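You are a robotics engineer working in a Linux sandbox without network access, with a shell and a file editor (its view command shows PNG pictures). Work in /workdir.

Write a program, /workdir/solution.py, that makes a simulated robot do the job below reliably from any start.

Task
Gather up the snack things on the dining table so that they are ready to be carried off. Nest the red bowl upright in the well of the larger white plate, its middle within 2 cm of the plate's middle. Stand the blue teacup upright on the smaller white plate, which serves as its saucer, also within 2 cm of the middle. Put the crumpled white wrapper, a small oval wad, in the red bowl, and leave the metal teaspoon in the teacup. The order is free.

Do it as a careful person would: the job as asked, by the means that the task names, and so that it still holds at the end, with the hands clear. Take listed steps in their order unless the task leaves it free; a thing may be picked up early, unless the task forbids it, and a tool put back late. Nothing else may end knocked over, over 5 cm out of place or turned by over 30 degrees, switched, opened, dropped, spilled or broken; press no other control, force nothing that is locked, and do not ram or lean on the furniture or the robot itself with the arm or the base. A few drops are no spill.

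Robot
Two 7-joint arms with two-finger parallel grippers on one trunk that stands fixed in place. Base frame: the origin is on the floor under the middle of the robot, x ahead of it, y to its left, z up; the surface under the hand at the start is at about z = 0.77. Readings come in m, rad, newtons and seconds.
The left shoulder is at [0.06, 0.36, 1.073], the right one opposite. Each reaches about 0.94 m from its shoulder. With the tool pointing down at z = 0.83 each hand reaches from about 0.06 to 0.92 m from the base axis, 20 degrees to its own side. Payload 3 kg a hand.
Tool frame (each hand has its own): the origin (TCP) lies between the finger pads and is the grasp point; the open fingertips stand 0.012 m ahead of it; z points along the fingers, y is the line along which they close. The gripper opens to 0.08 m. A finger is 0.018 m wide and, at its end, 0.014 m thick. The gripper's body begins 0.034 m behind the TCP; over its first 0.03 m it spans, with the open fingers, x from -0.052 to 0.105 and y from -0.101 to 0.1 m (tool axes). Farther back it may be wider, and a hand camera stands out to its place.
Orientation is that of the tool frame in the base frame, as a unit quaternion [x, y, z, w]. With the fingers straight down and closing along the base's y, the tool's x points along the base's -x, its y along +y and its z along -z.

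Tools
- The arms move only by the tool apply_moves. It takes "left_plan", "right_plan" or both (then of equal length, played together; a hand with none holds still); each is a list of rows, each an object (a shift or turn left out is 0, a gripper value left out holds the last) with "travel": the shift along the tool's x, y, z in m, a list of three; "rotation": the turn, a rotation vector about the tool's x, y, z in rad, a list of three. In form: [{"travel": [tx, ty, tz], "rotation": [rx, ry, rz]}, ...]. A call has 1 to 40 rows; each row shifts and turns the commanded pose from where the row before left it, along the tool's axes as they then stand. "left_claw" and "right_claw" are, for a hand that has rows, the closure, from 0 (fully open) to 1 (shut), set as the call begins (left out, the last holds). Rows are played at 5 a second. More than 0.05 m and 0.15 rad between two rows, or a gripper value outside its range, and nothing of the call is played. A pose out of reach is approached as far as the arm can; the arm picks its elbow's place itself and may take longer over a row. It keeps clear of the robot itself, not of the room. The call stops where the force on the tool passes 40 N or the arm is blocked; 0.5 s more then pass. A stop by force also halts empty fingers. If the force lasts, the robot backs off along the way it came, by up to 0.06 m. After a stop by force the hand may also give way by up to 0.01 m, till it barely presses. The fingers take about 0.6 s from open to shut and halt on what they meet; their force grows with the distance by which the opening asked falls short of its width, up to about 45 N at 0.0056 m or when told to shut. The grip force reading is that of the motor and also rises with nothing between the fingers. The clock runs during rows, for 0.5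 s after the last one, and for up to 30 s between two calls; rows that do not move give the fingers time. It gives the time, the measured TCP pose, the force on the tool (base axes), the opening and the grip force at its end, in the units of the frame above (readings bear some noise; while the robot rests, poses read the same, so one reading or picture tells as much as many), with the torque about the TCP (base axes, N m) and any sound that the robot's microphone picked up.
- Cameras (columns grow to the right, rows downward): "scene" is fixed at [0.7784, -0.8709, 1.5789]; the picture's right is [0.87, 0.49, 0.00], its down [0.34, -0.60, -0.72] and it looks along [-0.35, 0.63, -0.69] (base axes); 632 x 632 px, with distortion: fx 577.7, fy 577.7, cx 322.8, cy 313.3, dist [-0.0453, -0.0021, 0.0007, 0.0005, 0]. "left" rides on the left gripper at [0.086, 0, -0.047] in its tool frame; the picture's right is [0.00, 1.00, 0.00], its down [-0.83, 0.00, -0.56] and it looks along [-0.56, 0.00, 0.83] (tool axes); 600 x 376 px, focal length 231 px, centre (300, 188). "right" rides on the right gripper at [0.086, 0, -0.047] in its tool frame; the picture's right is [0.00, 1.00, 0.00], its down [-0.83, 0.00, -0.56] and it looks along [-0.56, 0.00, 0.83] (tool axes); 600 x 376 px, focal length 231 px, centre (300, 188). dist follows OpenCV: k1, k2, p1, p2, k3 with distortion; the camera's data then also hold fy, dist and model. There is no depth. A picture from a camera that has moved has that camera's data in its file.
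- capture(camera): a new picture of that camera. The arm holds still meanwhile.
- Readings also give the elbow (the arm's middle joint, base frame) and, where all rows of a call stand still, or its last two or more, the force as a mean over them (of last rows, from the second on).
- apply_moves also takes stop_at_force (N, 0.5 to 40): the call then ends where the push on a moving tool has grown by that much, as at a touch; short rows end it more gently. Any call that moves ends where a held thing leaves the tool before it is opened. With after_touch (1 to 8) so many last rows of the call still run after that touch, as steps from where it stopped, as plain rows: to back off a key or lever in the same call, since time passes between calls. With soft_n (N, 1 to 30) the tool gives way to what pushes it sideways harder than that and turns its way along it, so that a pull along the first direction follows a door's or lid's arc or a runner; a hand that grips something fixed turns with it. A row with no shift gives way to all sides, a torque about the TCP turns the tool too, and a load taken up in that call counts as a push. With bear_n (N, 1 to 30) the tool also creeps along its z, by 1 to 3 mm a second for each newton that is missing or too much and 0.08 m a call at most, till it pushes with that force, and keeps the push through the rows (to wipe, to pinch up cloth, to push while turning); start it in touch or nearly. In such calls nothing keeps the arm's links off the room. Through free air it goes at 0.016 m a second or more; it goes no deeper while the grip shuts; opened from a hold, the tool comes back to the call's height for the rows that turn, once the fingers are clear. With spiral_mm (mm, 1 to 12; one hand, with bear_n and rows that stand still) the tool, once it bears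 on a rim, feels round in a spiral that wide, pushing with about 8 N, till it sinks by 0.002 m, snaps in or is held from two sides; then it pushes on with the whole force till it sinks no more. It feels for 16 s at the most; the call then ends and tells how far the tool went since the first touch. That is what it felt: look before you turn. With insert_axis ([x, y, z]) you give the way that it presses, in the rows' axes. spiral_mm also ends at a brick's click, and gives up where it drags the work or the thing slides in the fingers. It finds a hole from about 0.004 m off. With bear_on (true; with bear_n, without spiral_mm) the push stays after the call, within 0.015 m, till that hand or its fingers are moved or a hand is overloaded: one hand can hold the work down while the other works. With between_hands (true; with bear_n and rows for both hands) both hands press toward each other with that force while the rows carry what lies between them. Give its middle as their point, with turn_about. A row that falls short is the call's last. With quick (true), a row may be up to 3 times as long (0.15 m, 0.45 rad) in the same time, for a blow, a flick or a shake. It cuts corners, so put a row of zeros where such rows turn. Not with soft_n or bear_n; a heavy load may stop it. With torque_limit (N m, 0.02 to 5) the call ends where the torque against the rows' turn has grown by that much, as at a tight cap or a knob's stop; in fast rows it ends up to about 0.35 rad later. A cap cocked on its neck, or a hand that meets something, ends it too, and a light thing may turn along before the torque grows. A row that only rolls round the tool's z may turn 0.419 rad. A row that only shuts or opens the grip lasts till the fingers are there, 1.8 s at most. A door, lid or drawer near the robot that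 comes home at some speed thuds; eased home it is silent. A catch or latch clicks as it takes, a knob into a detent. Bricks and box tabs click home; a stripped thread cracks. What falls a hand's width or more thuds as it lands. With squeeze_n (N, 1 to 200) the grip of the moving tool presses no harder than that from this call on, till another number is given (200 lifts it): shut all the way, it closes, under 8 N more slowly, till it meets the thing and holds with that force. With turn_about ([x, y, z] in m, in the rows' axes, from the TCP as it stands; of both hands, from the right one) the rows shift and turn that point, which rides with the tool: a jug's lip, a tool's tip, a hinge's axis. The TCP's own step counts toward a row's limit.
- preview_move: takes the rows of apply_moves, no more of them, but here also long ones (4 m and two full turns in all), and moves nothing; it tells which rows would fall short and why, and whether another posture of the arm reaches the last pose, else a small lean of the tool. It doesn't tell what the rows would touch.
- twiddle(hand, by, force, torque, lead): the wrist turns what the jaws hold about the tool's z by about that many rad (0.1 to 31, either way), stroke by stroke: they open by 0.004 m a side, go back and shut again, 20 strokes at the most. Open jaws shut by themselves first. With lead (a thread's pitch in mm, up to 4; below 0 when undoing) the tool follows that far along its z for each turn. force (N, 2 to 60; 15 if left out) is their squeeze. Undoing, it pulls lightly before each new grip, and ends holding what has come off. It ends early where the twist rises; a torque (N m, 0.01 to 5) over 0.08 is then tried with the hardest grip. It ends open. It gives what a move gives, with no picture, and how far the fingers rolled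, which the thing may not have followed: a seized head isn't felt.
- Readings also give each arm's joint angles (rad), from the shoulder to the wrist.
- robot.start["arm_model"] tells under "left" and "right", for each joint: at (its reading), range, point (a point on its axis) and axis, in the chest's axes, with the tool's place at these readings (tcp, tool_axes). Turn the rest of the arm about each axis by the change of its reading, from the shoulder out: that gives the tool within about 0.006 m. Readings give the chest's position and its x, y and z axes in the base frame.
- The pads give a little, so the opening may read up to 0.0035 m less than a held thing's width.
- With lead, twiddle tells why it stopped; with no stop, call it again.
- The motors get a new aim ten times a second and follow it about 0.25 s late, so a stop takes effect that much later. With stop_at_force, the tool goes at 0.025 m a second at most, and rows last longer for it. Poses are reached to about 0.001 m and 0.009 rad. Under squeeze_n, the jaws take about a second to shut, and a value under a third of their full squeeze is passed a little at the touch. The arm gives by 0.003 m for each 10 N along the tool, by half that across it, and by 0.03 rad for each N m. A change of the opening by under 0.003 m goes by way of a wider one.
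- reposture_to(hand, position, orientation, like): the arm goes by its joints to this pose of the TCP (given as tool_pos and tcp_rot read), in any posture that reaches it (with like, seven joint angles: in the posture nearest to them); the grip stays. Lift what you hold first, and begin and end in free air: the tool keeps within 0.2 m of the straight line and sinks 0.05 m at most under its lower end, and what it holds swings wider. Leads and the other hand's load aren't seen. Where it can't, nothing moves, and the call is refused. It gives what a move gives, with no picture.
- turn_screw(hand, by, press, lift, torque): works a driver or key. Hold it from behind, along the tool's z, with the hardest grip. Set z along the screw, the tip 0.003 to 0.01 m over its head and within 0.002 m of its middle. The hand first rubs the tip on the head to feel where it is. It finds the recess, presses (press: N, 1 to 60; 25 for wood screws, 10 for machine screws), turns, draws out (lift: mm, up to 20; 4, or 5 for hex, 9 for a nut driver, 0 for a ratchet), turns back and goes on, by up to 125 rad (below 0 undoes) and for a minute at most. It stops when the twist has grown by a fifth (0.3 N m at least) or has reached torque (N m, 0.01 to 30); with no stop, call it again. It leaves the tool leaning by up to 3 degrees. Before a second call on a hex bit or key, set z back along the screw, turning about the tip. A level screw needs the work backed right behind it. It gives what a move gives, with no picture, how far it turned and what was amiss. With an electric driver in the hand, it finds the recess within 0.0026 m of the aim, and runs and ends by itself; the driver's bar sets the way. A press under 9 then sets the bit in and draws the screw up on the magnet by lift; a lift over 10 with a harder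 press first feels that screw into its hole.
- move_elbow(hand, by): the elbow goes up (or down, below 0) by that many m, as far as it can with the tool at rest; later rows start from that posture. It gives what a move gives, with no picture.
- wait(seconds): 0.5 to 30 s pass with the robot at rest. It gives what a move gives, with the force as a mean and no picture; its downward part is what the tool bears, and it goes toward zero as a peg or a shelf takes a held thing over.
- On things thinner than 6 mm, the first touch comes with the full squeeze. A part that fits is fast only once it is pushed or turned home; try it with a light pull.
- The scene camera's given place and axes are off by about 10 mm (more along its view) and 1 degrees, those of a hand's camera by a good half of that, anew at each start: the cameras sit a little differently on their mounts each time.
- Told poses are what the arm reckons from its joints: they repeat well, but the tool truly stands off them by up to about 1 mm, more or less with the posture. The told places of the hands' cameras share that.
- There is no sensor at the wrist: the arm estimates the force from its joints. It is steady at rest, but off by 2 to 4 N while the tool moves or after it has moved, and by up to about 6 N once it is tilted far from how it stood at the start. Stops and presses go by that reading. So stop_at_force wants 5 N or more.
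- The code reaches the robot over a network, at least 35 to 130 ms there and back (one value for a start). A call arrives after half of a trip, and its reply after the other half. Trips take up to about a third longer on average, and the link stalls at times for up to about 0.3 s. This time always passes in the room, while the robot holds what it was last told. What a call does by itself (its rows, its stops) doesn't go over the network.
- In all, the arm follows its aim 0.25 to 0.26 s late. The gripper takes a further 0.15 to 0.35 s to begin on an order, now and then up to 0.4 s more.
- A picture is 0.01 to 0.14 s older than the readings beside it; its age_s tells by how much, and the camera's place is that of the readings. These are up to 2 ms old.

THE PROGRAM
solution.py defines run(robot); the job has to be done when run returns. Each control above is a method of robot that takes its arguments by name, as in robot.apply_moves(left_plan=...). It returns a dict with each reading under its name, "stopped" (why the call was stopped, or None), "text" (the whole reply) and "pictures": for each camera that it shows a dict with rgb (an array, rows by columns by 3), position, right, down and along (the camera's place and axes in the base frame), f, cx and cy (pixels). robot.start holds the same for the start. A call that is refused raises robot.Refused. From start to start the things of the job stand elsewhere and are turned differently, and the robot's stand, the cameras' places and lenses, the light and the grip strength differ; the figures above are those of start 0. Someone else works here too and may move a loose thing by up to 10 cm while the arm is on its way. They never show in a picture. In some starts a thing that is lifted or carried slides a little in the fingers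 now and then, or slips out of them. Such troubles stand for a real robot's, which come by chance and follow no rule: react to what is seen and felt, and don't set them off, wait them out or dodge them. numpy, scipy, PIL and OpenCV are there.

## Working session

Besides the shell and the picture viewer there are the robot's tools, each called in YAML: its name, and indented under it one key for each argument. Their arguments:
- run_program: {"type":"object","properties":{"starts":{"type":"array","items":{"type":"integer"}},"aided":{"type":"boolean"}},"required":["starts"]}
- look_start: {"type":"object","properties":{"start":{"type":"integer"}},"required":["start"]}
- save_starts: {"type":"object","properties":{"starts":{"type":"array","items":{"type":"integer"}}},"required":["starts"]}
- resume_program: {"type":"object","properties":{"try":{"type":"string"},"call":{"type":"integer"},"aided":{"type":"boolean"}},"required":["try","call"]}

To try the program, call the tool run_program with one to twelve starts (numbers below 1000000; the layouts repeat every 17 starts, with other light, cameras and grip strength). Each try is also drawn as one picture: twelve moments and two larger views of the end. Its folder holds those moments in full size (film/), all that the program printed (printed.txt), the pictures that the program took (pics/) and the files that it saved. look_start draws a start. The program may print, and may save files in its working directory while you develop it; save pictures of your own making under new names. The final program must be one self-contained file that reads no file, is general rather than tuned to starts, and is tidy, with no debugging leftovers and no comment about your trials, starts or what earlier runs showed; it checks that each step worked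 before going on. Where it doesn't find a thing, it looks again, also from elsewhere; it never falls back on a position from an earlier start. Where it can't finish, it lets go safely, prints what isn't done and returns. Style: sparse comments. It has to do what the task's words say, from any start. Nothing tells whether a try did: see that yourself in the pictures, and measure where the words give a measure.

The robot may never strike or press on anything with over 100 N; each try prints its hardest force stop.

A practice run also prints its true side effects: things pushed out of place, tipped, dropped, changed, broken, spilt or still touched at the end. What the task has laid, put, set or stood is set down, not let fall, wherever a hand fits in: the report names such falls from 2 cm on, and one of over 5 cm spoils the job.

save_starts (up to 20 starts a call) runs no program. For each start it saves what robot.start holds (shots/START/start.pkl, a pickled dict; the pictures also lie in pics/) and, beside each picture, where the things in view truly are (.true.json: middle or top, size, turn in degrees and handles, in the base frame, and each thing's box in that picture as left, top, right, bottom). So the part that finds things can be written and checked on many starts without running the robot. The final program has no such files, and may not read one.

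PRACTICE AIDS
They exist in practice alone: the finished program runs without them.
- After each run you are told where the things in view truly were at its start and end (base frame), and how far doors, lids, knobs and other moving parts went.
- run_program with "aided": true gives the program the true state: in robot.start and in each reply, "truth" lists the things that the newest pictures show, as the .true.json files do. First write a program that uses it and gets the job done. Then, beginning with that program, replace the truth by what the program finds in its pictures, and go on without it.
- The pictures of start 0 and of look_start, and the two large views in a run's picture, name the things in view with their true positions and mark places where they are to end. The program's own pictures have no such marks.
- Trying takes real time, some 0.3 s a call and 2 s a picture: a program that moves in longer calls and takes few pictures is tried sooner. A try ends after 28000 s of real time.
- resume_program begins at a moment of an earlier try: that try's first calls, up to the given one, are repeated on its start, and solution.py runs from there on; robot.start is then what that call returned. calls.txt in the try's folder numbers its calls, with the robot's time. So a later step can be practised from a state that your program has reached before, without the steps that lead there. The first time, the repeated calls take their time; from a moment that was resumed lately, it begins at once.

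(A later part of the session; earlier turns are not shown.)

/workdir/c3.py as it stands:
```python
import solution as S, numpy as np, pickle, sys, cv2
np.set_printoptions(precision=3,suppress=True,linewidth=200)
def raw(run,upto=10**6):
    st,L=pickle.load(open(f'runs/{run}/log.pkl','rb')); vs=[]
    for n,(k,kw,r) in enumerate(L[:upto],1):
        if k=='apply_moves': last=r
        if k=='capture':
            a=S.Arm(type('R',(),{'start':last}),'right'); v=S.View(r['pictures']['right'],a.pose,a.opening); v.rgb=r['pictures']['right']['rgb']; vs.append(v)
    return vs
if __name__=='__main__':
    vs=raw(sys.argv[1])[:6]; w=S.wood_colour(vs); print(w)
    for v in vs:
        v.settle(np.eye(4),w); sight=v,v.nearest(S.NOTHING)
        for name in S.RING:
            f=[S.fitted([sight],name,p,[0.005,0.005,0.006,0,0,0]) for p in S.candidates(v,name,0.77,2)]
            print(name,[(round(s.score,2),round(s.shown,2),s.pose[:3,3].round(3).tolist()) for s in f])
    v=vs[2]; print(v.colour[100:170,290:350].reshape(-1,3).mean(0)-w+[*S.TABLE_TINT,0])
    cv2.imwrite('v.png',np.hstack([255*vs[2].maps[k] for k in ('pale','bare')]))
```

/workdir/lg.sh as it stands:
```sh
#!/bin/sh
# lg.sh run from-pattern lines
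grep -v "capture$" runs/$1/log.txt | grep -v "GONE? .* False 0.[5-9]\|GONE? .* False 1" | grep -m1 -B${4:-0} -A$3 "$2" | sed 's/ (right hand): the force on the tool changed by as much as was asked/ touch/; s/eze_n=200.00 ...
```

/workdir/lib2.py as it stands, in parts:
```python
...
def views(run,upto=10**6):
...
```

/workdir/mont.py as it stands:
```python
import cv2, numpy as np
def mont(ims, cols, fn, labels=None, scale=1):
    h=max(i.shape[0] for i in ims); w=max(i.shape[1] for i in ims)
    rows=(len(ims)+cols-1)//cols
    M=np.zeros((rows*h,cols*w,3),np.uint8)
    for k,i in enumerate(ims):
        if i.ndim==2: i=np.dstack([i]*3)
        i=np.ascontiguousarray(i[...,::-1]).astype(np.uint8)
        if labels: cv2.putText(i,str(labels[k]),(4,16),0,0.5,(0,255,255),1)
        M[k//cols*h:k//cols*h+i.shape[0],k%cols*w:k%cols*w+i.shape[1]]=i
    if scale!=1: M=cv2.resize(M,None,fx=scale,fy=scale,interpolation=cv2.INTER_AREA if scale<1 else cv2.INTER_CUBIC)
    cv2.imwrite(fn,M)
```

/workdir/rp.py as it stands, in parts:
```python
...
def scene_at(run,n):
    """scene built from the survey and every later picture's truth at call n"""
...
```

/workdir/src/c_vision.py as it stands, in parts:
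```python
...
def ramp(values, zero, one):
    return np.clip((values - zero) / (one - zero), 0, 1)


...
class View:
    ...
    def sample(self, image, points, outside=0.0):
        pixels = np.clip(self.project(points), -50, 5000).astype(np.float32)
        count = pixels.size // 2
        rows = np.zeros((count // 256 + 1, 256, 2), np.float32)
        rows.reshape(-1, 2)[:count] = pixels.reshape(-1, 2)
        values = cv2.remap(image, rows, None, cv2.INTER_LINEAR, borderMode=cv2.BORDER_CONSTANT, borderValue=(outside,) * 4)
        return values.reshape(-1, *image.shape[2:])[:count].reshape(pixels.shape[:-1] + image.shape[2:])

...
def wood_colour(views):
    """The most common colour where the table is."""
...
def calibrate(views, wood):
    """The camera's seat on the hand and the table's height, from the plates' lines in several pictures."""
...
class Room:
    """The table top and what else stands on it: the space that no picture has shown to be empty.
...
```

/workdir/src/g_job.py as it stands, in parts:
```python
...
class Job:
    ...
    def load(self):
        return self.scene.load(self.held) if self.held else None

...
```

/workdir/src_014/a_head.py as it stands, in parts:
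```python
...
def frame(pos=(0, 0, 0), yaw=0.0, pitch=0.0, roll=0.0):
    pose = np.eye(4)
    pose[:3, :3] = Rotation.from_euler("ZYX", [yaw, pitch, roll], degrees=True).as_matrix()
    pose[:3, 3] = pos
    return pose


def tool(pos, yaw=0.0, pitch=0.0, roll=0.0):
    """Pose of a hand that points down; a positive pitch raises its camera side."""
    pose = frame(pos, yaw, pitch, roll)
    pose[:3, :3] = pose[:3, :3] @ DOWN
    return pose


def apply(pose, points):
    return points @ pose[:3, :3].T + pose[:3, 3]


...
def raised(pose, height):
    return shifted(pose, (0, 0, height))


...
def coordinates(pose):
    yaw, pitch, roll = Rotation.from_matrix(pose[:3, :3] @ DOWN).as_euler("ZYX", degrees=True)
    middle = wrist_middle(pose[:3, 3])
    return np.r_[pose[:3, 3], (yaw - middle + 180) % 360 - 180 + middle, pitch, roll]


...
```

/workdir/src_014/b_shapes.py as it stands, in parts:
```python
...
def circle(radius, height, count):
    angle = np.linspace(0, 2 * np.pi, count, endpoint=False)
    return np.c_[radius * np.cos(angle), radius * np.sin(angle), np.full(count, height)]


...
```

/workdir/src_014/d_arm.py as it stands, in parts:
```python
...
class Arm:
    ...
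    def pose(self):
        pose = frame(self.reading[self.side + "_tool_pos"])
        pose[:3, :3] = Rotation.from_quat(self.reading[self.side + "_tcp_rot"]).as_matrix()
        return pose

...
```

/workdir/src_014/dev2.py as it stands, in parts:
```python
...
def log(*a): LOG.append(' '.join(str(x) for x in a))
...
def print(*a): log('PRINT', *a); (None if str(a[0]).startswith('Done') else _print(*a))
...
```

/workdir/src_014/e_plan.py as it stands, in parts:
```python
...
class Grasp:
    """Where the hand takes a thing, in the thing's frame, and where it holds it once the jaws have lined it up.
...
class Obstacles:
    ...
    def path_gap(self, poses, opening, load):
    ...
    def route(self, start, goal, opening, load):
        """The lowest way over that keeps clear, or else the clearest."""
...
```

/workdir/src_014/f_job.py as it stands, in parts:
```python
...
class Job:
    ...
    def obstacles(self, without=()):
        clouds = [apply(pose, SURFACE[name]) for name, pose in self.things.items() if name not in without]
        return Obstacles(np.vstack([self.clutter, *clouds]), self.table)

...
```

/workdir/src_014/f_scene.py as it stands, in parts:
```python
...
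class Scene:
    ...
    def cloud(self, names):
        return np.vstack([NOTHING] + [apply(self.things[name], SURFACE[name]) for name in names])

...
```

```bash
cd /workdir; ./lg.sh 016_start20 "GRASP wrapper" 48
```

```text
   GRASP wrapper bowl True None 0.5s
   GRASP wrapper None True ([-0.02, 0.0, 0.016, -20.0, -23.0, 0.0], 6.7, [0.62, -0.29, 0.79, 23.49, -23.0, -0.0]) 2.6s
68 107.2 r 5 _claw=0.00 [0.5929, -0.3059, 0.8633] w 0.0801 0.1 F [1.2, 1.4, 1.1]    
70 108.5 r 3  [0.6101, -0.2985, 0.8172] w 0.0801 0.0 F [1.0, -0.2, -0.3]    
72 112.5 r 16 force=6.00 [0.6227, -0.2926, 0.785] w 0.0801 0.0 F [0.0, 0.1, -1.3]    
73 115.2 r 3 eze_n=3.00 _claw=0.62 [0.6224, -0.2928, 0.7858] w 0.059 2.2 F [-0.1, 0.1, 1.1]    
74 117.2 r 3 eze_n=14.00 _claw=0.35 [0.6224, -0.2925, 0.7859] w 0.0529 4.8 F [1.4, 0.3, 1.0]    
75 118.4 r 6  [0.6227, -0.2927, 0.7935] w 0.0529 5.0 F [-1.5, 0.1, 6.5] rel[-22, 7, 15] tilt 10 row 4 (right hand): the held thing left the tool; the commanded pose is no
PRINT wrapper: a move was row 4 (right hand): the held thing left the tool
   PLACE None [0.565, -0.174, 0.785, 23.487, -23.0, -0.0] 0.2s
77 119.5 r 7  [0.6227, -0.2924, 0.7937] w 0.052 1.9 F [0.6, 2.0, 1.9] rel[-22, 7, 15] tilt 9 row 2 (right hand): the held thing left the tool; the commanded pose is no  
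PRINT wrapper: a move was row 2 (right hand): the held thing left the tool
78 121.1 r 5  [0.6226, -0.2929, 0.8429] w 0.0513 0.0 F [-0.4, 0.3, -0.4] rel[-1, 3, 63] tilt 0   
   PLACE None [0.565, -0.174, 0.785, 23.487, -23.0, -0.0] 0.2s
80 123.3 r 7  [0.5657, -0.1733, 0.8255] w 0.0513 0.1 F [0.6, -0.4, 1.1] rel[-12, -130, 49] tilt 0   
81 128.5 r 23 force=6.00 [0.5649, -0.1739, 0.7842] w 0.0513 0.1 F [0.1, -0.9, 5.0] rel[-29, -129, 12] tilt 0   
82 130.5 r 3 _claw=0.18 [0.5648, -0.1739, 0.7842] w 0.0655 0.0 F [0.5, 0.4, 0.1]    
83 132.0 r 5  [0.5436, -0.1835, 0.8367] w 0.0655 0.0 F [0.2, -0.2, 0.1]    
84 134.2 r 8  [0.5251, -0.1908, 0.9124] w 0.0655 0.1 F [0.5, 0.7, -0.7]    
86 136.5 r 8 _claw=0.00 [0.5835, -0.1577, 0.9719] w 0.0801 0.1 F [1.2, -0.8, -0.6]    
   FIND wrapper 1 True ['0.79/1.0', '0.52/0.6', '0.78/1.0', '0.45/1.0', '0.00/1.0'] [ 0.644 -0.283  0.769] 25 0 err 3.1 yaw 179 tilt 0 0.4s
89 138.8 r 5 _claw=0.00 [0.5773, -0.3217, 0.9772] w 0.0801 0.1 F [0.7, 0.0, -0.8]    
   FIND wrapper 2 True ['0.80/2.0', '0.80/2.0', '0.80/2.0', '0.31/1.7', '0.80/2.0'] [ 0.643 -0.282  0.769] 26 0 err 3.0 yaw -180 tilt 0 0.8s
   PLACED? wrapper False 345.3
   GRASP wrapper bowl True None 0.7s
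   GRASP wrapper None True ([-0.02, 0.0, 0.016, -10.0, -23.0, -0.0], 4.6, [0.63, -0.29, 0.79, 16.26, -23.0, 0.0]) 4.0s
92 146.4 r 6 _claw=0.00 [0.5934, -0.2997, 0.8633] w 0.0801 0.1 F [0.9, 0.5, -1.7]    
94 147.8 r 3  [0.6116, -0.295, 0.817] w 0.0801 0.0 F [0.4, 0.2, -0.1]    
96 151.7 r 16 force=6.00 [0.6258, -0.2909, 0.7856] w 0.0801 0.0 F [1.1, 0.1, 1.3]    
97 154.8 r 3 eze_n=3.00 _claw=0.62 [0.6256, -0.2905, 0.7859] w 0.0573 2.1 F [0.2, 0.5, 2.6]    
98 156.8 r 3 eze_n=14.00 _claw=0.37 [0.6254, -0.2909, 0.7863] w 0.0513 5.1 F [0.5, 0.9, 3.0]    
99 158.0 r 6  [0.626, -0.2911, 0.793] w 0.0653 0.1 F [0.2, -0.2, 0.1] rel[-17, 1, 16] tilt 0 row 4 (right hand): the held thing left the tool; the commanded pose is no  
PRINT wrapper: a move was row 4 (right hand): the held thing left the tool
100 159.3 r 3 _claw=0.01 [0.6252, -0.2914, 0.7923] w 0.0796 0.1 F [0.2, -0.1, 0.0]    
101 161.5 r 8  [0.6066, -0.2971, 0.8682] w 0.0796 0.0 F [0.7, 0.2, 1.0]    
103 163.4 r 6 _claw=0.00 [0.5773, -0.2825, 0.9604] w 0.0796 0.1 F [2.1, 1.3, 0.8]    
   FIND wrapper 1 True ['0.79/1.0', '0.35/1.0', '0.28/1.0', '0.34/1.0', '0.80/1.0'] [ 0.645 -0.285  0.769] 19 0 err 3.8 yaw -177 tilt 0 0.4s
   PLACED? wrapper False 348.2
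   GRASP wrapper bowl True None 0.8s
   GRASP wrapper None True ([-0.02, 0.0, 0.016, 0.0, -23.0, 0.0], 3.9, [0.63, -0.29, 0.79, 19.05, -23.0, 0.0]) 4.7s
106 171.4 r 6 _claw=0.00 [0.5951, -0.3022, 0.8632] w 0.0796 0.0 F [0.2, 0.7, -0.5]    
108 172.8 r 3  [0.6126, -0.2953, 0.8169] w 0.0796 0.1 F [1.8, 1.0, -0.1]    
110 176.5 r 15 force=6.00 [0.6261, -0.2917, 0.7854] w 0.0796 0.1 F [1.8, -0.1, -0.5]    
111 180.2 r 3 eze_n=3.00 _claw=0.62 [0.6255, -0.2914, 0.7853] w 0.0512 9.8 F [1.7, 0.4, -1.4]    
112 181.6 r 3 eze_n=14.00 _claw=0.45 [0.6257, -0.2914, 0.7862] w 0.0461 8.3 F [1.7, 0.7, 0.6]    
113 183.4 r 6  [0.6184, -0.2942, 0.8114] w 0.0461 9.0 F [1.5, 0.2, -1.0] rel[-22, 1, 10] tilt 1   
   PLACE None [0.561, -0.167, 0.785, 19.054, -23.0, 0.0] 0.2s
115 185.8 r 8  [0.5608, -0.1666, 0.8251] w 0.0461 8.3 F [2.2, 0.9, -0.2] rel[-22, 1, 9] tilt 1   
116 190.5 r 23 force=6.00 [0.5615, -0.1663, 0.7862] w 0.0461 8.0 F [0.1, 0.4, 1.3] rel[-22, 0, 10] tilt 1 row 21 touch  
```

```bash
cd /workdir; ls runs | sed 's/_start.*//' | uniq -c | tr '\n' ' '; cat src/dev4.py; for d in runs/013_*; do echo $d; cat $d/printed.txt | cut -c1-150 | head -14; done
```

```text
      1 002       1 003       2 004       1 005       1 006       1 007       1 008      12 009       4 010       8 011       8 012       4 013       9 014       2 015       8 016 import random
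def run(robot):
    robot = Spy(robot); arm = Arm(robot, 'right'); rng = random.Random(repr(robot.start['right_tool_pos']))
    Z = [{"travel": [0, 0, 0]}] * 3; out = []
    left = Arm(robot, 'left')
    if left.pose[1, 3] < 0.3: left.move(raised(left.pose, 1.2 - left.pose[2, 3]), tool((0.53, 0.335, 1.2), 45))
    arm.move(tool((0.48, -0.33, 0.96))); robot.capture(camera='right')
    def state():
        t = robot.truth['wrapper']
        return '%s t%d w%.1f f%.0f' % (np.round(1000 * apply(np.linalg.inv(arm.pose), np.array(t['centre']))).astype(int).tolist(), t['tilt'], arm.opening * 1000, arm.squeeze)
    t = robot.truth['wrapper']; home = frame((*t['centre'][:2], 0.77), t['yaw'])
    trials = [(gap, bite) for gap in (0.001, 0.003, 0.005) for bite in (0.003, 0.007, 0.011)] * 4; rng.shuffle(trials)
    try:
      for gap, bite in trials:
        t = robot.truth['wrapper']
        if np.hypot(*(np.array(t['centre']) - home[:3, 3])[:2]) > 0.05 or t['centre'][2] > 0.79: out.append('STRAY'); break
        yaw = (t['yaw'] - heading(home) + 90) % 180 - 90 + heading(home)
        W = frame((*t['centre'][:2], 0.77), yaw); pitch = rng.choice((0, 0, 10))
        flip = min((0, 180), key=lambda f: strain(home @ tool((0, 0, 0.015), f)))
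        g = tool((rng.gauss(0, 0.004), rng.gauss(0, 0.0015), 0), flip + rng.gauss(0, 3), pitch); g = raised(g, gap - lowest(finger_boxes(0.08), g))
        p = W @ g; res = []; ok = 'OK'
        try:
            arm.move(raised(arm.pose, 0.82 - arm.pose[2, 3]), raised(p, 0.035), opening=0.08)
            arm.move(raised(p, 0.004), p, step=0.012)
            arm.grip(0.03, squeeze=3); arm.grip(arm.opening - bite, squeeze=14); res.append(state())
            arm.move(raised(p, 0.025), step=0.008); res.append(state())
            q = home @ g; r = home @ frame(yaw=25) @ g
            arm.move(shifted(r, (-0.015, 0.015, 0.1)), raised(q, 0.03), shifted(r, (0.015, -0.015, 0.1)), raised(q, 0.025), step=0.02, ease=True)
            res.append(state())
            arm.move(raised(q, 0.002), step=0.008)
        except Setback as e:
            ok = 'LOST%d' % len(res); res.append(str(e)[19:75:1].replace(' (right hand)', '')); res.append(state())
        arm.grip(0.08)
        if ok != 'OK': arm.move(raised(arm.pose, 0.9 - arm.pose[2, 3])); robot.capture(camera='right')
        out.append('%s %s %s p%d t%d %s' % (ok, gap, bite, pitch, t['tilt'], ' | '.join(res)))
    finally: open('trials.txt', 'w').write('\n'.join(out) + '\n')
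    _print(len(out), sum(o[:2] == 'OK' for o in out))
runs/013_start34
36 35
runs/013_start38
7 4
runs/013_start39
9 7
runs/013_start42
Traceback (most recent call last):
  File "solution.py", line 1506, in run
    if ok != 'OK': arm.move(raised(arm.pose, 0.9 - arm.pose[2, 3])); robot.capture(camera='right')
                   ~~~~~~~~^^^^^^^^^^^^^^^^^^^^^^^^^^^^^^^^^^^^^^^^
  File "solution.py", line 716, in move
    raise Setback("the arm fell short of its goal")
<run_path>.Setback: the arm fell short of its goal
```

```bash
cd /workdir; grep -n "PRINT\|GRASP\|PLACE " runs/016_start33/log.txt | cut -c1-170
```

```text
29:   GRASP cup saucer True ([0.035, -0.02, 0.049, 60.0, 0.0, 5.356], 0.0, [0.43, -0.41, 0.82, 150.0, 0.0, 5.36]) 0.3s
39:   PLACE saucer [0.58, -0.51, 0.824, 150.0, 0.0, 5.356] 0.0s
66:   GRASP bowl plate True ([-0.03, -0.052, 0.05, 150.0, -0.0, -14.826], 0.0, [0.68, -0.05, 0.82, 150.0, -0.0, -14.83]) 0.2s
76:   PLACE plate [0.449, -0.122, 0.825, 150.0, -0.0, -14.826] 0.0s
102:   GRASP wrapper bowl True ([0.0, 0.0, 0.014, 0.0, 0.0, 0.0], 0.0, [0.56, -0.34, 0.78, 55.16, 0.0, 0.0]) 1.1s
114:   PLACE bowl [0.474, -0.069, 0.814, 60.0, 0.0, 0.0] 0.1s
118:PRINT DROP wrapper 0.082
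119:PRINT wrapper: dropped on purpose
138:   GRASP bowl None True ([0.03, 0.052, 0.05, 150.0, 0.0, 14.826], 0.0, [0.51, -0.02, 0.82, 149.98, 0.0, 14.83]) 1.3s
148:   PLACE None [0.73, -0.608, 0.82, 149.981, 0.0, 14.826] 0.1s
163:   GRASP wrapper bowl True ([0.0, -0.001, 0.017, 11.571, 8.124, 9.947], np.float64(2.5), [0.52, -0.12, 0.8, 36.51, 8.46, -8.47]) 2.7s
176:PRINT wrapper: the fingers did not close on the wrapper
189:   GRASP wrapper bowl True ([0.0, -0.001, 0.019, 0.0, 0.0, 0.0], np.float64(1.9), [0.51, -0.12, 0.8, 36.13, 0.0, -11.31]) 1.2s
202:   PLACE bowl [0.7, -0.661, 0.831, -30.0, 0.0, 0.0] 0.1s
207:PRINT wrapper: the bowl is not where it was
214:   PLACE bowl [0.699, -0.66, 0.819, -30.0, 0.0, 0.0] 0.1s
222:PRINT wrapper: the bowl is not where it was
229:   PLACE bowl [0.693, -0.731, 0.819, -60.0, -12.0, 0.0] 0.3s
256:   GRASP spoon cup True ([-0.027, 0.0, 0.014, 180.0, 15.0, 0.0], 0.0, [0.41, -0.26, 0.78, 79.14, 15.0, 0.0]) 0.2s
266:   PLACE cup [0.573, -0.492, 0.86, 75.0, -25.0, -0.0] 0.0s
270:PRINT DROP spoon 0.057
271:PRINT spoon: dropped on purpose
293:   GRASP cup None True ([0.0, 0.04, 0.049, 180.0, 0.0, 5.356], 0.0, [0.52, -0.54, 0.82, -89.68, 0.0, 5.36]) 1.0s
303:   PLACE None [0.36, -0.62, 0.819, -89.679, 0.0, 5.356] 0.1s
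319:   GRASP spoon cup True ([-0.036, -0.001, 0.015, 175.371, 24.595, -11.01], np.float64(0.7), [0.54, -0.44, 0.8, 69.37, 16.09, -10.3]) 0.3s
330:   PLACE cup [0.441, -0.579, 0.864, 40.637, -15.292, -7.927] 0.0s
358:   GRASP cup saucer True ([0.028, 0.028, 0.049, 315.0, 0.0, -5.356], 1.5, [0.37, -0.59, 0.82, 45.4, 0.0, -5.36]) 0.9s
368:   PLACE saucer [0.531, -0.517, 0.824, 45.0, -0.0, -5.356] 0.0s
391:   GRASP bowl plate True ([-0.016, 0.058, 0.05, 15.0, -0.0, -14.826], 0.0, [0.68, -0.67, 0.82, 15.2, 0.0, -14.83]) 0.3s
401:   PLACE plate [0.464, -0.012, 0.825, 15.0, -0.0, -14.826] 0.0s
462:PRINT Done: cup on the saucer
463:PRINT Done: bowl on the plate
464:PRINT Done: wrapper in the bowl
465:PRINT Done: spoon in the cup
```

View /workdir/runs/016_start33/film.png

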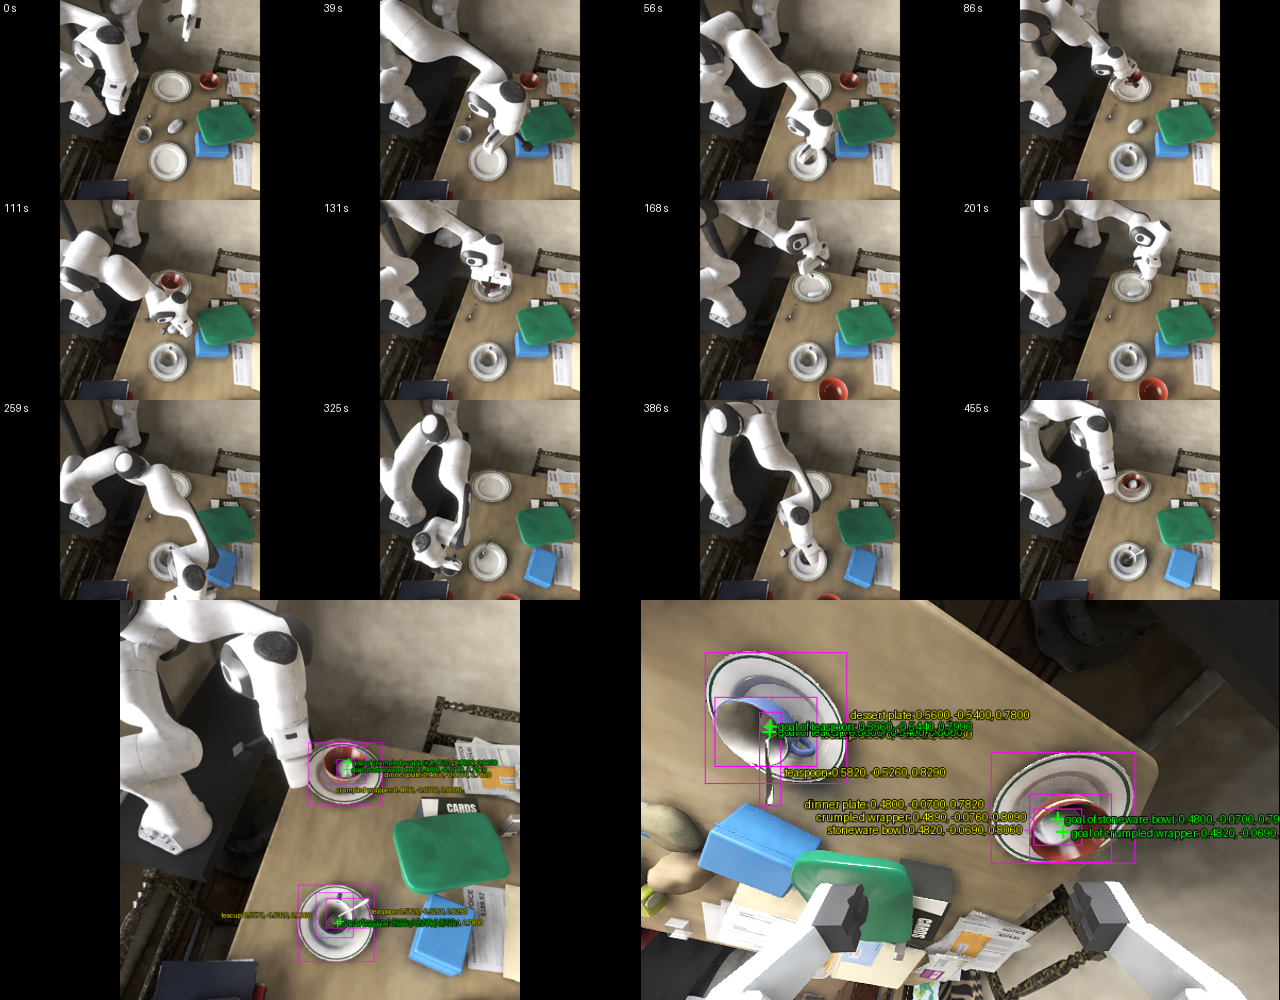

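```bash
cd /workdir; sed -n 148,240p runs/016_start33/log.txt | grep -v "capture$" | sed 's/ (right hand): the force on the tool changed by as much as was asked/ touch/; s/eze_n=200.00 //; s/stopped in //' | cut -c1-175 | sed -n '1,12p;38,90p'; ls runs/016_start33/film
```

```text
   PLACE None [0.73, -0.608, 0.82, 149.981, 0.0, 14.826] 0.1s
101 158.8 r 34  [0.731, -0.6078, 0.8604] w 0.0037 32.1 F [-0.8, 0.5, -0.5] rel[0, 51, 44] tilt 1   
102 161.3 r 23 force=6.00 [0.73, -0.6079, 0.8313] w 0.0037 32.9 F [-1.9, 0.2, -0.7] rel[1, 52, 44] tilt 2 row 9 touch;  
103 162.7 r 3 _claw=0.70 [0.7301, -0.6078, 0.8313] w 0.0238 0.0 F [-1.0, -1.1, 1.3]    
104 164.5 r 6  [0.7378, -0.594, 0.8892] w 0.0238 0.1 F [-0.2, -0.9, -0.1]    
106 168.0 r 13 _claw=0.00 [0.5108, -0.1157, 0.9823] w 0.0799 0.0 F [0.1, 0.3, 1.7]    
   FIND wrapper 1 True ['0.57/1.0', '0.58/1.0', '0.58/1.0', '0.26/1.0', '0.57/1.0'] [ 0.515 -0.127  0.781] 35 18 err 4.7 yaw 2 tilt 148 0.9s
109 173.1 r 17 _claw=0.00 [0.4759, -0.1451, 0.9987] w 0.0799 0.0 F [1.0, -0.2, 2.7]    
   FIND wrapper 2 True ['0.64/2.0', '0.64/2.0', '0.64/2.0', '0.64/2.0', '0.64/2.0'] [ 0.518 -0.125  0.781] 28 18 err 1.6 yaw -5 tilt 148 2.0s
   GONE? plate False 0.97/1.00 shift 0.4 err 0.9 yaw 0 tilt 0 z 1.059
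   GONE? saucer False 0.51/0.17 shift 1.3 err 0.5 yaw 0 tilt 0 z 1.059
   GONE? spoon False 0.58/0.61 shift 1.2 err 0.7 yaw 0 tilt 0 z 1.059
   GONE? wrapper False 0.76/1.00 shift 1.4 err 2.5 yaw 1 tilt 161 z 0.927
132 211.9 r 3  [0.5068, -0.1106, 0.832] w 0.08 0.1 F [-1.2, 0.4, 0.9]    
   GONE? wrapper False 0.72/1.00 shift 1.9 err 2.5 yaw 1 tilt 161 z 0.878
134 216.4 r 26 force=6.00 [0.5108, -0.1166, 0.7976] w 0.08 0.1 F [1.2, 0.3, 4.3]  row 19 touch  
135 217.4 r 2  [0.5107, -0.1165, 0.7985] w 0.08 0.1 F [1.3, 0.3, 2.4]    
136 220.2 r 3 eze_n=3.00 _claw=0.62 [0.5108, -0.1165, 0.7987] w 0.0552 2.4 F [0.5, 0.5, 2.6]    
137 222.7 r 3 eze_n=14.00 _claw=0.40 [0.5108, -0.1164, 0.7987] w 0.049 0.7 F [0.0, 0.5, 2.3]  row 3 (right hand): the held thing left the tool; the commanded pose is no  
138 223.9 r 3 eze_n=14.00 _claw=0.47 [0.5108, -0.1163, 0.7988] w 0.0458 11.0 F [-0.1, 0.7, 2.2]    
139 225.7 r 6  [0.5083, -0.1137, 0.8261] w 0.0445 11.9 F [-0.6, 0.7, 0.4] rel[-1, -1, 12] tilt 162   
   PLACE bowl [0.7, -0.661, 0.831, -30.0, 0.0, 0.0] 0.1s
142 231.0 r 21  [0.7001, -0.5353, 0.8689] w 0.0445 12.0 F [-0.6, 1.2, 1.0] rel[-1, -2, 12] tilt 173   
   GONE? bowl True 0.18/0.47 shift 1.8 err 1.9 yaw -6 tilt 0 z 0.915
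PRINT wrapper: the bowl is not where it was
144 232.8 r 5  [0.7005, -0.5351, 0.919] w 0.0445 12.3 F [1.5, -1.7, 0.8] rel[-1, -1, 12] tilt 173   
146 235.0 r 7  [0.6709, -0.6435, 0.9983] w 0.0445 11.8 F [-0.4, 0.3, 0.7] rel[-1, -1, 11] tilt 165   
   FIND bowl 1 True ['0.59/0.4', '0.59/0.4', '0.59/0.4', '0.02/0.6', '0.59/0.4'] [ 0.7   -0.659  0.77 ] 0 0 err 2.7 yaw -6 tilt 0 0.2s
   GONE? saucer False 0.94/0.50 shift 0.4 err 0.5 yaw 0 tilt 0 z 1.059
   GONE? cup False 1.00/0.42 shift 0.9 err 1.7 yaw 0 tilt 0 z 1.059
   PLACE bowl [0.699, -0.66, 0.819, -30.0, 0.0, 0.0] 0.1s
150 238.3 r 9  [0.699, -0.5355, 0.8565] w 0.0438 11.7 F [-0.7, 0.4, 3.3] rel[-8, -2, 12] tilt 163   
   GONE? bowl False 0.82/0.44 shift 5.0 err 2.7 yaw -6 tilt 0 z 0.902
152 240.9 r 9  [0.7002, -0.6597, 0.8566] w 0.0437 11.8 F [0.5, 1.9, 4.2] rel[-8, -2, 11] tilt 161   
   GONE? bowl True 0.07/0.61 shift 5.2 err 73.0 yaw 0 tilt 0 z 0.903
PRINT wrapper: the bowl is not where it was
154 242.6 r 5  [0.6999, -0.6602, 0.9053] w 0.0438 11.3 F [1.4, -1.0, 0.1] rel[-8, -1, 10] tilt 161   
156 244.3 r 5  [0.6701, -0.6418, 0.986] w 0.0438 11.2 F [1.0, 0.4, 1.8] rel[-8, -1, 11] tilt 169   
   FIND bowl 1 True ['0.73/0.5', '0.73/0.5', '0.62/0.5', '0.12/0.5', '0.05/0.4'] [ 0.694 -0.731  0.77 ] 0 0 err 1.4 yaw 0 tilt 0 0.2s
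   GONE? saucer False 0.95/0.49 shift 0.3 err 0.5 yaw 0 tilt 0 z 1.046
   GONE? cup False 1.00/0.38 shift 0.8 err 1.7 yaw 0 tilt 0 z 1.046
   PLACE bowl [0.693, -0.731, 0.819, -60.0, -12.0, 0.0] 0.3s
160 248.3 r 11  [0.6935, -0.6054, 0.8626] w 0.0438 11.2 F [-2.3, -0.2, 3.0] rel[-8, -2, 11] tilt 150   
   GONE? bowl False 0.61/0.34 shift 4.7 err 1.4 yaw 0 tilt 0 z 0.891
162 250.8 r 9  [0.6927, -0.7311, 0.8625] w 0.0436 11.1 F [-1.5, 1.0, -0.2] rel[-9, -1, 10] tilt 161   
   GONE? bowl False 0.98/0.70 shift 0.7 err 1.4 yaw 0 tilt 0 z 0.891
164 255.2 r 18 force=6.00 [0.6928, -0.7304, 0.8193] w 0.0436 11.0 F [-0.9, 0.2, 2.5] rel[-10, -2, 9] tilt 156   
   GONE? bowl False 0.57/0.60 shift 3.3 err 1.4 yaw 0 tilt 0 z 0.847
166 256.9 r 3 _claw=0.28 [0.6928, -0.7304, 0.8193] w 0.0576 0.1 F [-0.7, 0.1, 2.2]    
00_0s.png
01_39s.png
02_56s.png
03_86s.png
04_111s.png
05_131s.png
06_168s.png
07_201s.png
08_259s.png
09_325s.png
10_386s.png
11_455s.png
```

```bash
cd /workdir; python3 - <<'E'
from lib2 import *
vs,w,m,t=views('016_start33',165)
sel=[v for v in vs if v.n in (143,147,151,153)]
print([v.n for v in sel])
cv2.imwrite('v.png',np.vstack([np.hstack([v.rgb[...,::-1] for v in sel[i:i+2]]) for i in (0,2)]))
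st,L=pickle.load(open('runs/016_start33/log.pkl','rb'))
for n,(k,kw,r) in enumerate(L,1):
    for tt in r.get('truth',[]):
        if tt['name']=='card file box' and 95<n<175: print(n,tt['centre'],tt['yaw'],tt.get('size'),end=' | ')
E
```

```text
[143, 147, 151, 153]
101 [0.759, -0.419, 0.812] 12.0 [0.15, 0.11, 0.085] | 102 [0.759, -0.419, 0.812] 12.0 [0.15, 0.11, 0.085] | 103 [0.759, -0.419, 0.812] 12.0 [0.15, 0.11, 0.085] | 104 [0.759, -0.419, 0.812] 12.0 [0.15, 0.11, 0.085] | 105 [0.759, -0.419, 0.812] 12.0 [0.15, 0.11, 0.085] | 106 [0.759, -0.419, 0.812] 12.0 [0.15, 0.11, 0.085] | 107 [0.759, -0.419, 0.812] 12.0 [0.15, 0.11, 0.085] | 108 [0.759, -0.419, 0.812] 12.0 [0.15, 0.11, 0.085] | 109 [0.759, -0.419, 0.812] 12.0 [0.15, 0.11, 0.085] | 110 [0.759, -0.419, 0.812] 12.0 [0.15, 0.11, 0.085] | 111 [0.759, -0.419, 0.812] 12.0 [0.15, 0.11, 0.085] | 112 [0.759, -0.419, 0.812] 12.0 [0.15, 0.11, 0.085] | 113 [0.759, -0.419, 0.812] 12.0 [0.15, 0.11, 0.085] | 114 [0.759, -0.419, 0.812] 12.0 [0.15, 0.11, 0.085] | 115 [0.759, -0.419, 0.812] 12.0 [0.15, 0.11, 0.085] | 116 [0.759, -0.419, 0.812] 12.0 [0.15, 0.11, 0.085] | 117 [0.759, -0.419, 0.812] 12.0 [0.15, 0.11, 0.085] | 118 [0.759, -0.419, 0.812] 12.0 [0.15, 0.11, 0.085] | 119 [0.759, -0.419, 0.812] 12.0 [0.15, 0.11, 0.085] | 120 [0.759, -0.419, 0.812] 12.0 [0.15, 0.11, 0.085] | 121 [0.759, -0.419, 0.812] 12.0 [0.15, 0.11, 0.085] | 122 [0.759, -0.419, 0.812] 12.0 [0.15, 0.11, 0.085] | 123 [0.759, -0.419, 0.812] 12.0 [0.15, 0.11, 0.085] | 124 [0.759, -0.419, 0.812] 12.0 [0.15, 0.11, 0.085] | 125 [0.759, -0.419, 0.812] 12.0 [0.15, 0.11, 0.085] | 126 [0.759, -0.419, 0.812] 12.0 [0.15, 0.11, 0.085] | 130 [0.759, -0.419, 0.812] 12.0 [0.15, 0.11, 0.085] | 131 [0.759, -0.419, 0.812] 12.0 [0.15, 0.11, 0.085] | 132 [0.759, -0.419,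 0.812] 12.0 [0.15, 0.11, 0.085] | 133 [0.759, -0.419, 0.812] 12.0 [0.15, 0.11, 0.085] | 134 [0.759, -0.419, 0.812] 12.0 [0.15, 0.11, 0.085] | 135 [0.759, -0.419, 0.812] 12.0 [0.15, 0.11, 0.085] | 136 [0.759, -0.419, 0.812] 12.0 [0.15, 0.11, 0.085] | 137 [0.759, -0.419, 0.812] 12.0 [0.15, 0.11, 0.085] | 138 [0.759, -0.419, 0.812] 12.0 [0.15, 0.11, 0.085] | 139 [0.759, -0.419, 0.812] 12.0 [0.15, 0.11, 0.085] | 140 [0.759, -0.419, 0.812] 12.0 [0.15, 0.11, 0.085] | 141 [0.759, -0.419, 0.812] 12.0 [0.15, 0.11, 0.085] | 142 [0.814, -0.518, 0.812] 77.0 [0.15, 0.11, 0.085] | 143 [0.814, -0.518, 0.812] 77.0 [0.15, 0.11, 0.085] | 144 [0.814, -0.518, 0.812] 77.0 [0.15, 0.11, 0.085] | 145 [0.814, -0.518, 0.812] 77.0 [0.15, 0.11, 0.085] | 146 [0.814, -0.518, 0.812] 77.0 [0.15, 0.11, 0.085] | 147 [0.814, -0.518, 0.812] 77.0 [0.15, 0.11, 0.085] | 148 [0.814, -0.518, 0.812] 77.0 [0.15, 0.11, 0.085] | 149 [0.814, -0.518, 0.812] 77.0 [0.15, 0.11, 0.085] | 150 [0.815, -0.518, 0.812] 78.0 [0.15, 0.11, 0.085] | 151 [0.815, -0.518, 0.812] 78.0 [0.15, 0.11, 0.085] | 152 [0.816, -0.519, 0.812] 79.0 [0.15, 0.11, 0.085] | 153 [0.816, -0.519, 0.812] 79.0 [0.15, 0.11, 0.085] | 154 [0.816, -0.519, 0.812] 79.0 [0.15, 0.11, 0.085] | 155 [0.816, -0.519, 0.812] 79.0 [0.15, 0.11, 0.085] | 156 [0.816, -0.519, 0.812] 79.0 [0.15, 0.11, 0.085] | 157 [0.816, -0.519, 0.812] 79.0 [0.15, 0.11, 0.085] | 158 [0.816, -0.519, 0.812] 79.0 [0.15, 0.11, 0.085] | 159 [0.816, -0.519, 0.812] 79.0 [0.15, 0.11, 0.085] | 160 [0.816, -0.519, 0.812] 79.0 [0.15, 0.11, 0.085] | 161 [0.816, -0.519, 0.812] 79.0 [0.15, 0.11, 0.085] | 162 [0.816, -0.519, 0.812] 79.0 [0.15, 0.11, 0.085] | 163 [0.816, -0.519, 0.812] 79.0 [0.15, 0.11, 0.085] | 164 [0.816, -0.519, 0.812] 79.0 [0.15, 0.11, 0.085] | 165 [0.816, -0.519, 0.812] 79.0 [0.15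, 0.11, 0.085] | 166 [0.816, -0.519, 0.812] 79.0 [0.15, 0.11, 0.085] | 167 [0.816, -0.519, 0.812] 79.0 [0.15, 0.11, 0.085] | 168 [0.816, -0.519, 0.812] 79.0 [0.15, 0.11, 0.085] | 169 [0.816, -0.519, 0.812] 79.0 [0.15, 0.11, 0.085] | 170 [0.816, -0.519, 0.812] 79.0 [0.15, 0.11, 0.085] | 171 [0.816, -0.519, 0.812] 79.0 [0.15, 0.11, 0.085] | 
```

View /workdir/v.png

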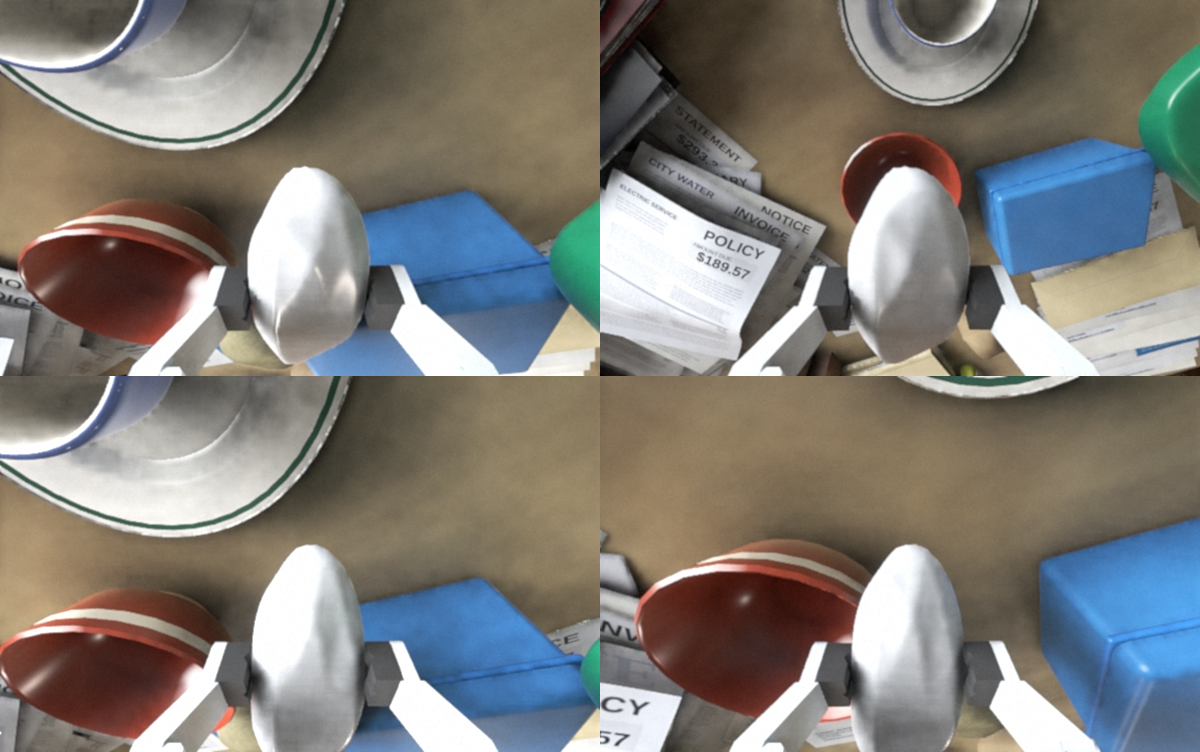

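```bash
cd /workdir; cat rp.py
```

```text
"""replay a dev log through the current solution until the calls differ"""
import solution as S, numpy as np, pickle, sys
class End(Exception): pass
class Replay:
    Refused=KeyError
    def __init__(s,run,stop): s.start,s.L=pickle.load(open(f'runs/{run}/log.pkl','rb')); s.L=[l for l in s.L]; s.i=0; s.stop=stop
    def __getattr__(s,k):
        def call(**kw):
            if k=='preview_move':
                if s.i<len(s.L) and s.L[s.i][0]==k: s.i+=1; return dict(s.L[s.i-1][2],text='')
                return {'text':''}
            while s.i<len(s.L) and s.L[s.i][0]=='preview_move': s.i+=1
            if s.i>=min(s.stop,len(s.L)) or s.L[s.i][0]!=k: raise End(s.i,k)
            s.i+=1; return dict(s.L[s.i-1][2],text='')
        return call
def scene_at(run,n):
    """scene built from the survey and every later picture's truth at call n"""
    st,L=pickle.load(open(f'runs/{run}/log.pkl','rb')); vs=[]; truth={}
    for k,kw,r in L[:n]:
        if k=='apply_moves': last=r
        for t in r.get('truth',[]):
            if t['name'] in S.NAMES: truth[S.NAMES[t['name']]]=t
        if k=='capture':
            a=S.Arm(type('R',(),{'start':last}),'right'); vs.append((S.View(r['pictures']['right'],a.pose,a.opening),dict(truth),a))
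    class R:
        start=last; Refused=KeyError
        def preview_move(**k): return {}
    R.truth=vs[5][1]; S.SPY=R
    j=S.Job(R); V=[v[0] for v in vs[:6]]; w=S.wood_colour(V); j.scene=sc=S.Scene(V,w,*S.calibrate(V,w))
    for v,t,a in vs[6:]:
        v.settle(sc.mount,w)
        if a.pose[2,3]>0.93 and not a.holds: sc.room.carve(v,{n:S.true_pose(n,x) for n,x in t.items() if x['tilt']<5})
    sc.room.update(); R.truth=truth
    for n,t in truth.items():
        p=S.true_pose(n,t)
        if S.apart(p,sc.things[n])>0.01:
            sc.things[n]=p
            if n in S.NEEDED_INSIDE and p[2,3]>0.773: sc.inside.add(n)
    S.LOG.clear(); return j,vs
```

```bash
cd /workdir; sed -i 's/S.NEEDED_INSIDE/S.RIDERS/' rp.py; cat > q1.py <<'E'
from rp import *
import cv2
np.set_printoptions(precision=3,suppress=True,linewidth=200)
j,vs=scene_at('016_start33',139); sc=j.scene; sc.inside.clear()
g=S.Grasp('wrapper',S.tool((0,-0.001,0.019)),0.08,0); j.held=g; sc.lifted='wrapper'; sc.things['wrapper']=j.arm.pose@np.linalg.inv(g.hold)
o=sc.obstacles(); goal=S.tool((0.70,-0.535,0.869),-30); start=j.arm.pose
print('ends',[o.path_gap([p,p],0.045,j.load) for p in (start,goal)])
r=o.route(start,goal,0.045,j.load); print([S.coordinates(p) for p in r])
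top=0.869
for z in top+np.array([0,0.012,0.025,0.04,0.06,0.09,0.13]): print(round(z,3),o.path_gap([start,S.raised(start,z-start[2,3]),S.raised(goal,z-goal[2,3]),goal],0.045,j.load))
im=np.full((500,1000,3),255,np.uint8)
def px(p): return int((p[1]+0.85)*1000),int((p[0]-0.4)*1000)
for P,c in ((sc.room.maybe,0),(sc.room.sure,1)):
    for p in P[np.argsort(P[:,2])]:
        h=int(np.clip((p[2]-0.77)/0.13,0,1)*255); cv2.circle(im,px(p),2,(255-h,0,h) if c else (200-h//2,)*3,-1)
for p in sc.cloud(sc.things): cv2.circle(im,px(p),1,(0,160,0),-1)
cv2.polylines(im,[np.array([px(p) for p in S.apply(S.frame((0.759,-0.419,0),12),np.array([(1,1,0),(1,-1,0),(-1,-1,0),(-1,1,0)])*(0.075,0.055,0))])],True,(0,0,0),2)
cv2.line(im,px(start[:3,3]),px(goal[:3,3]),(0,0,0),1); cv2.imwrite('v.png',im)
E
python3 q1.py
```

```text
ends [np.float64(0.030245920821859618), 0.03657512366771698]
[array([  0.7  ,  -0.535,   0.869, -30.   ,   0.   ,   0.   ])]
0.869 0.03657512366771698
0.881 0.03657512366771698
0.894 0.03657512366771698
0.909 0.03657512366771698
0.929 0.03657512366771698
0.959 0.03657512366771698
0.999 0.03657512366771698
```

View /workdir/v.png

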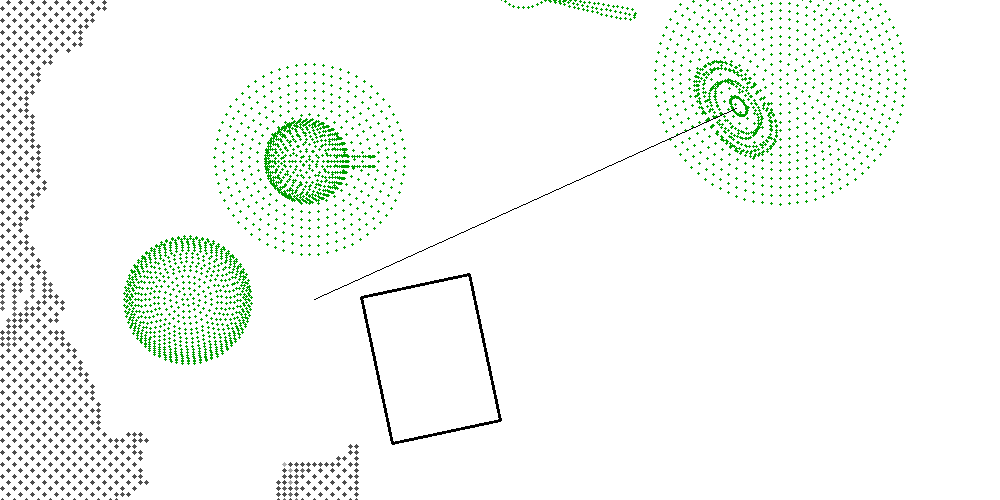

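```bash
cd /workdir; grep SURVEY runs/01[01246]_*/log.txt | sed 's/runs.//; s/.log.txt: *SURVEY//; s/\[.*\]//' | awk '{printf "%s %s %s | ", $1,$3,$4} NR%5==0{print ""}'; cat > q2.py <<'E'
from c3 import *
import glob
ims=[]
for run in sys.argv[1:]:
    vs=raw(run,20)[:6]; w=S.wood_colour(vs); m,t=S.calibrate(vs,w); R=S.Room(t,vs)
    looks = sum(view.sample(1 - view.covered, R.floor) for view in vs)
    votes = sum(view.sample((1 - view.covered) * view.maps["bare"] * (1 - view.maps["busy"])* S.ramp(view.maps["light"], -0.5, -0.25), R.floor) for view in vs)
    b=S.ndimage.binary_opening((votes > 1.5) & (votes > 0.62 * looks), iterations=2)
    im=np.dstack([255*b,255*np.clip(votes/np.maximum(looks,1),0,1),120*(R.inland>0)]).astype(np.uint8); ims.append(cv2.resize(im,None,fx=2,fy=2,interpolation=cv2.INTER_NEAREST))
while len(ims)%3: ims.append(0*ims[0])
cv2.imwrite('v.png',np.vstack([np.hstack(ims[i:i+3]) for i in range(0,len(ims),3)]))
E
python3 q2.py 016_start33 016_start31 016_start29 016_start20 014_start66 014_start54
```

```text
010_start2 1797 5307 | 010_start3 1907 5033 | 010_start4 2290 5546 | 010_start6 2314 5804 | 011_start12 1812 4935 | 
011_start13 1791 5112 | 011_start14 2039 5814 | 011_start16 1962 4668 | 011_start2 1792 5310 | 011_start3 1942 4989 | 
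011_start6 2323 5591 | 011_start7 2156 4248 | 012_start17 2230 5610 | 012_start18 1952 5145 | 012_start21 2009 5135 | 
012_start22 1800 4723 | 012_start25 2527 6173 | 012_start26 2156 5157 | 012_start27 1943 4992 | 012_start28 1813 5262 | 
014_start53 1816 5363 | 014_start54 2066 4967 | 014_start57 2303 5670 | 014_start58 1800 4913 | 014_start63 1814 4989 | 
014_start64 1848 5632 | 014_start65 2275 6233 | 014_start66 1764 4351 | 014_start67 1845 4411 | 016_start19 1854 5326 | 
016_start20 1882 4870 | 016_start23 2610 5887 | 016_start24 1817 4747 | 016_start30 1840 5393 | 016_start31 2280 6319 | 
016_start33 0 2542 | 
```

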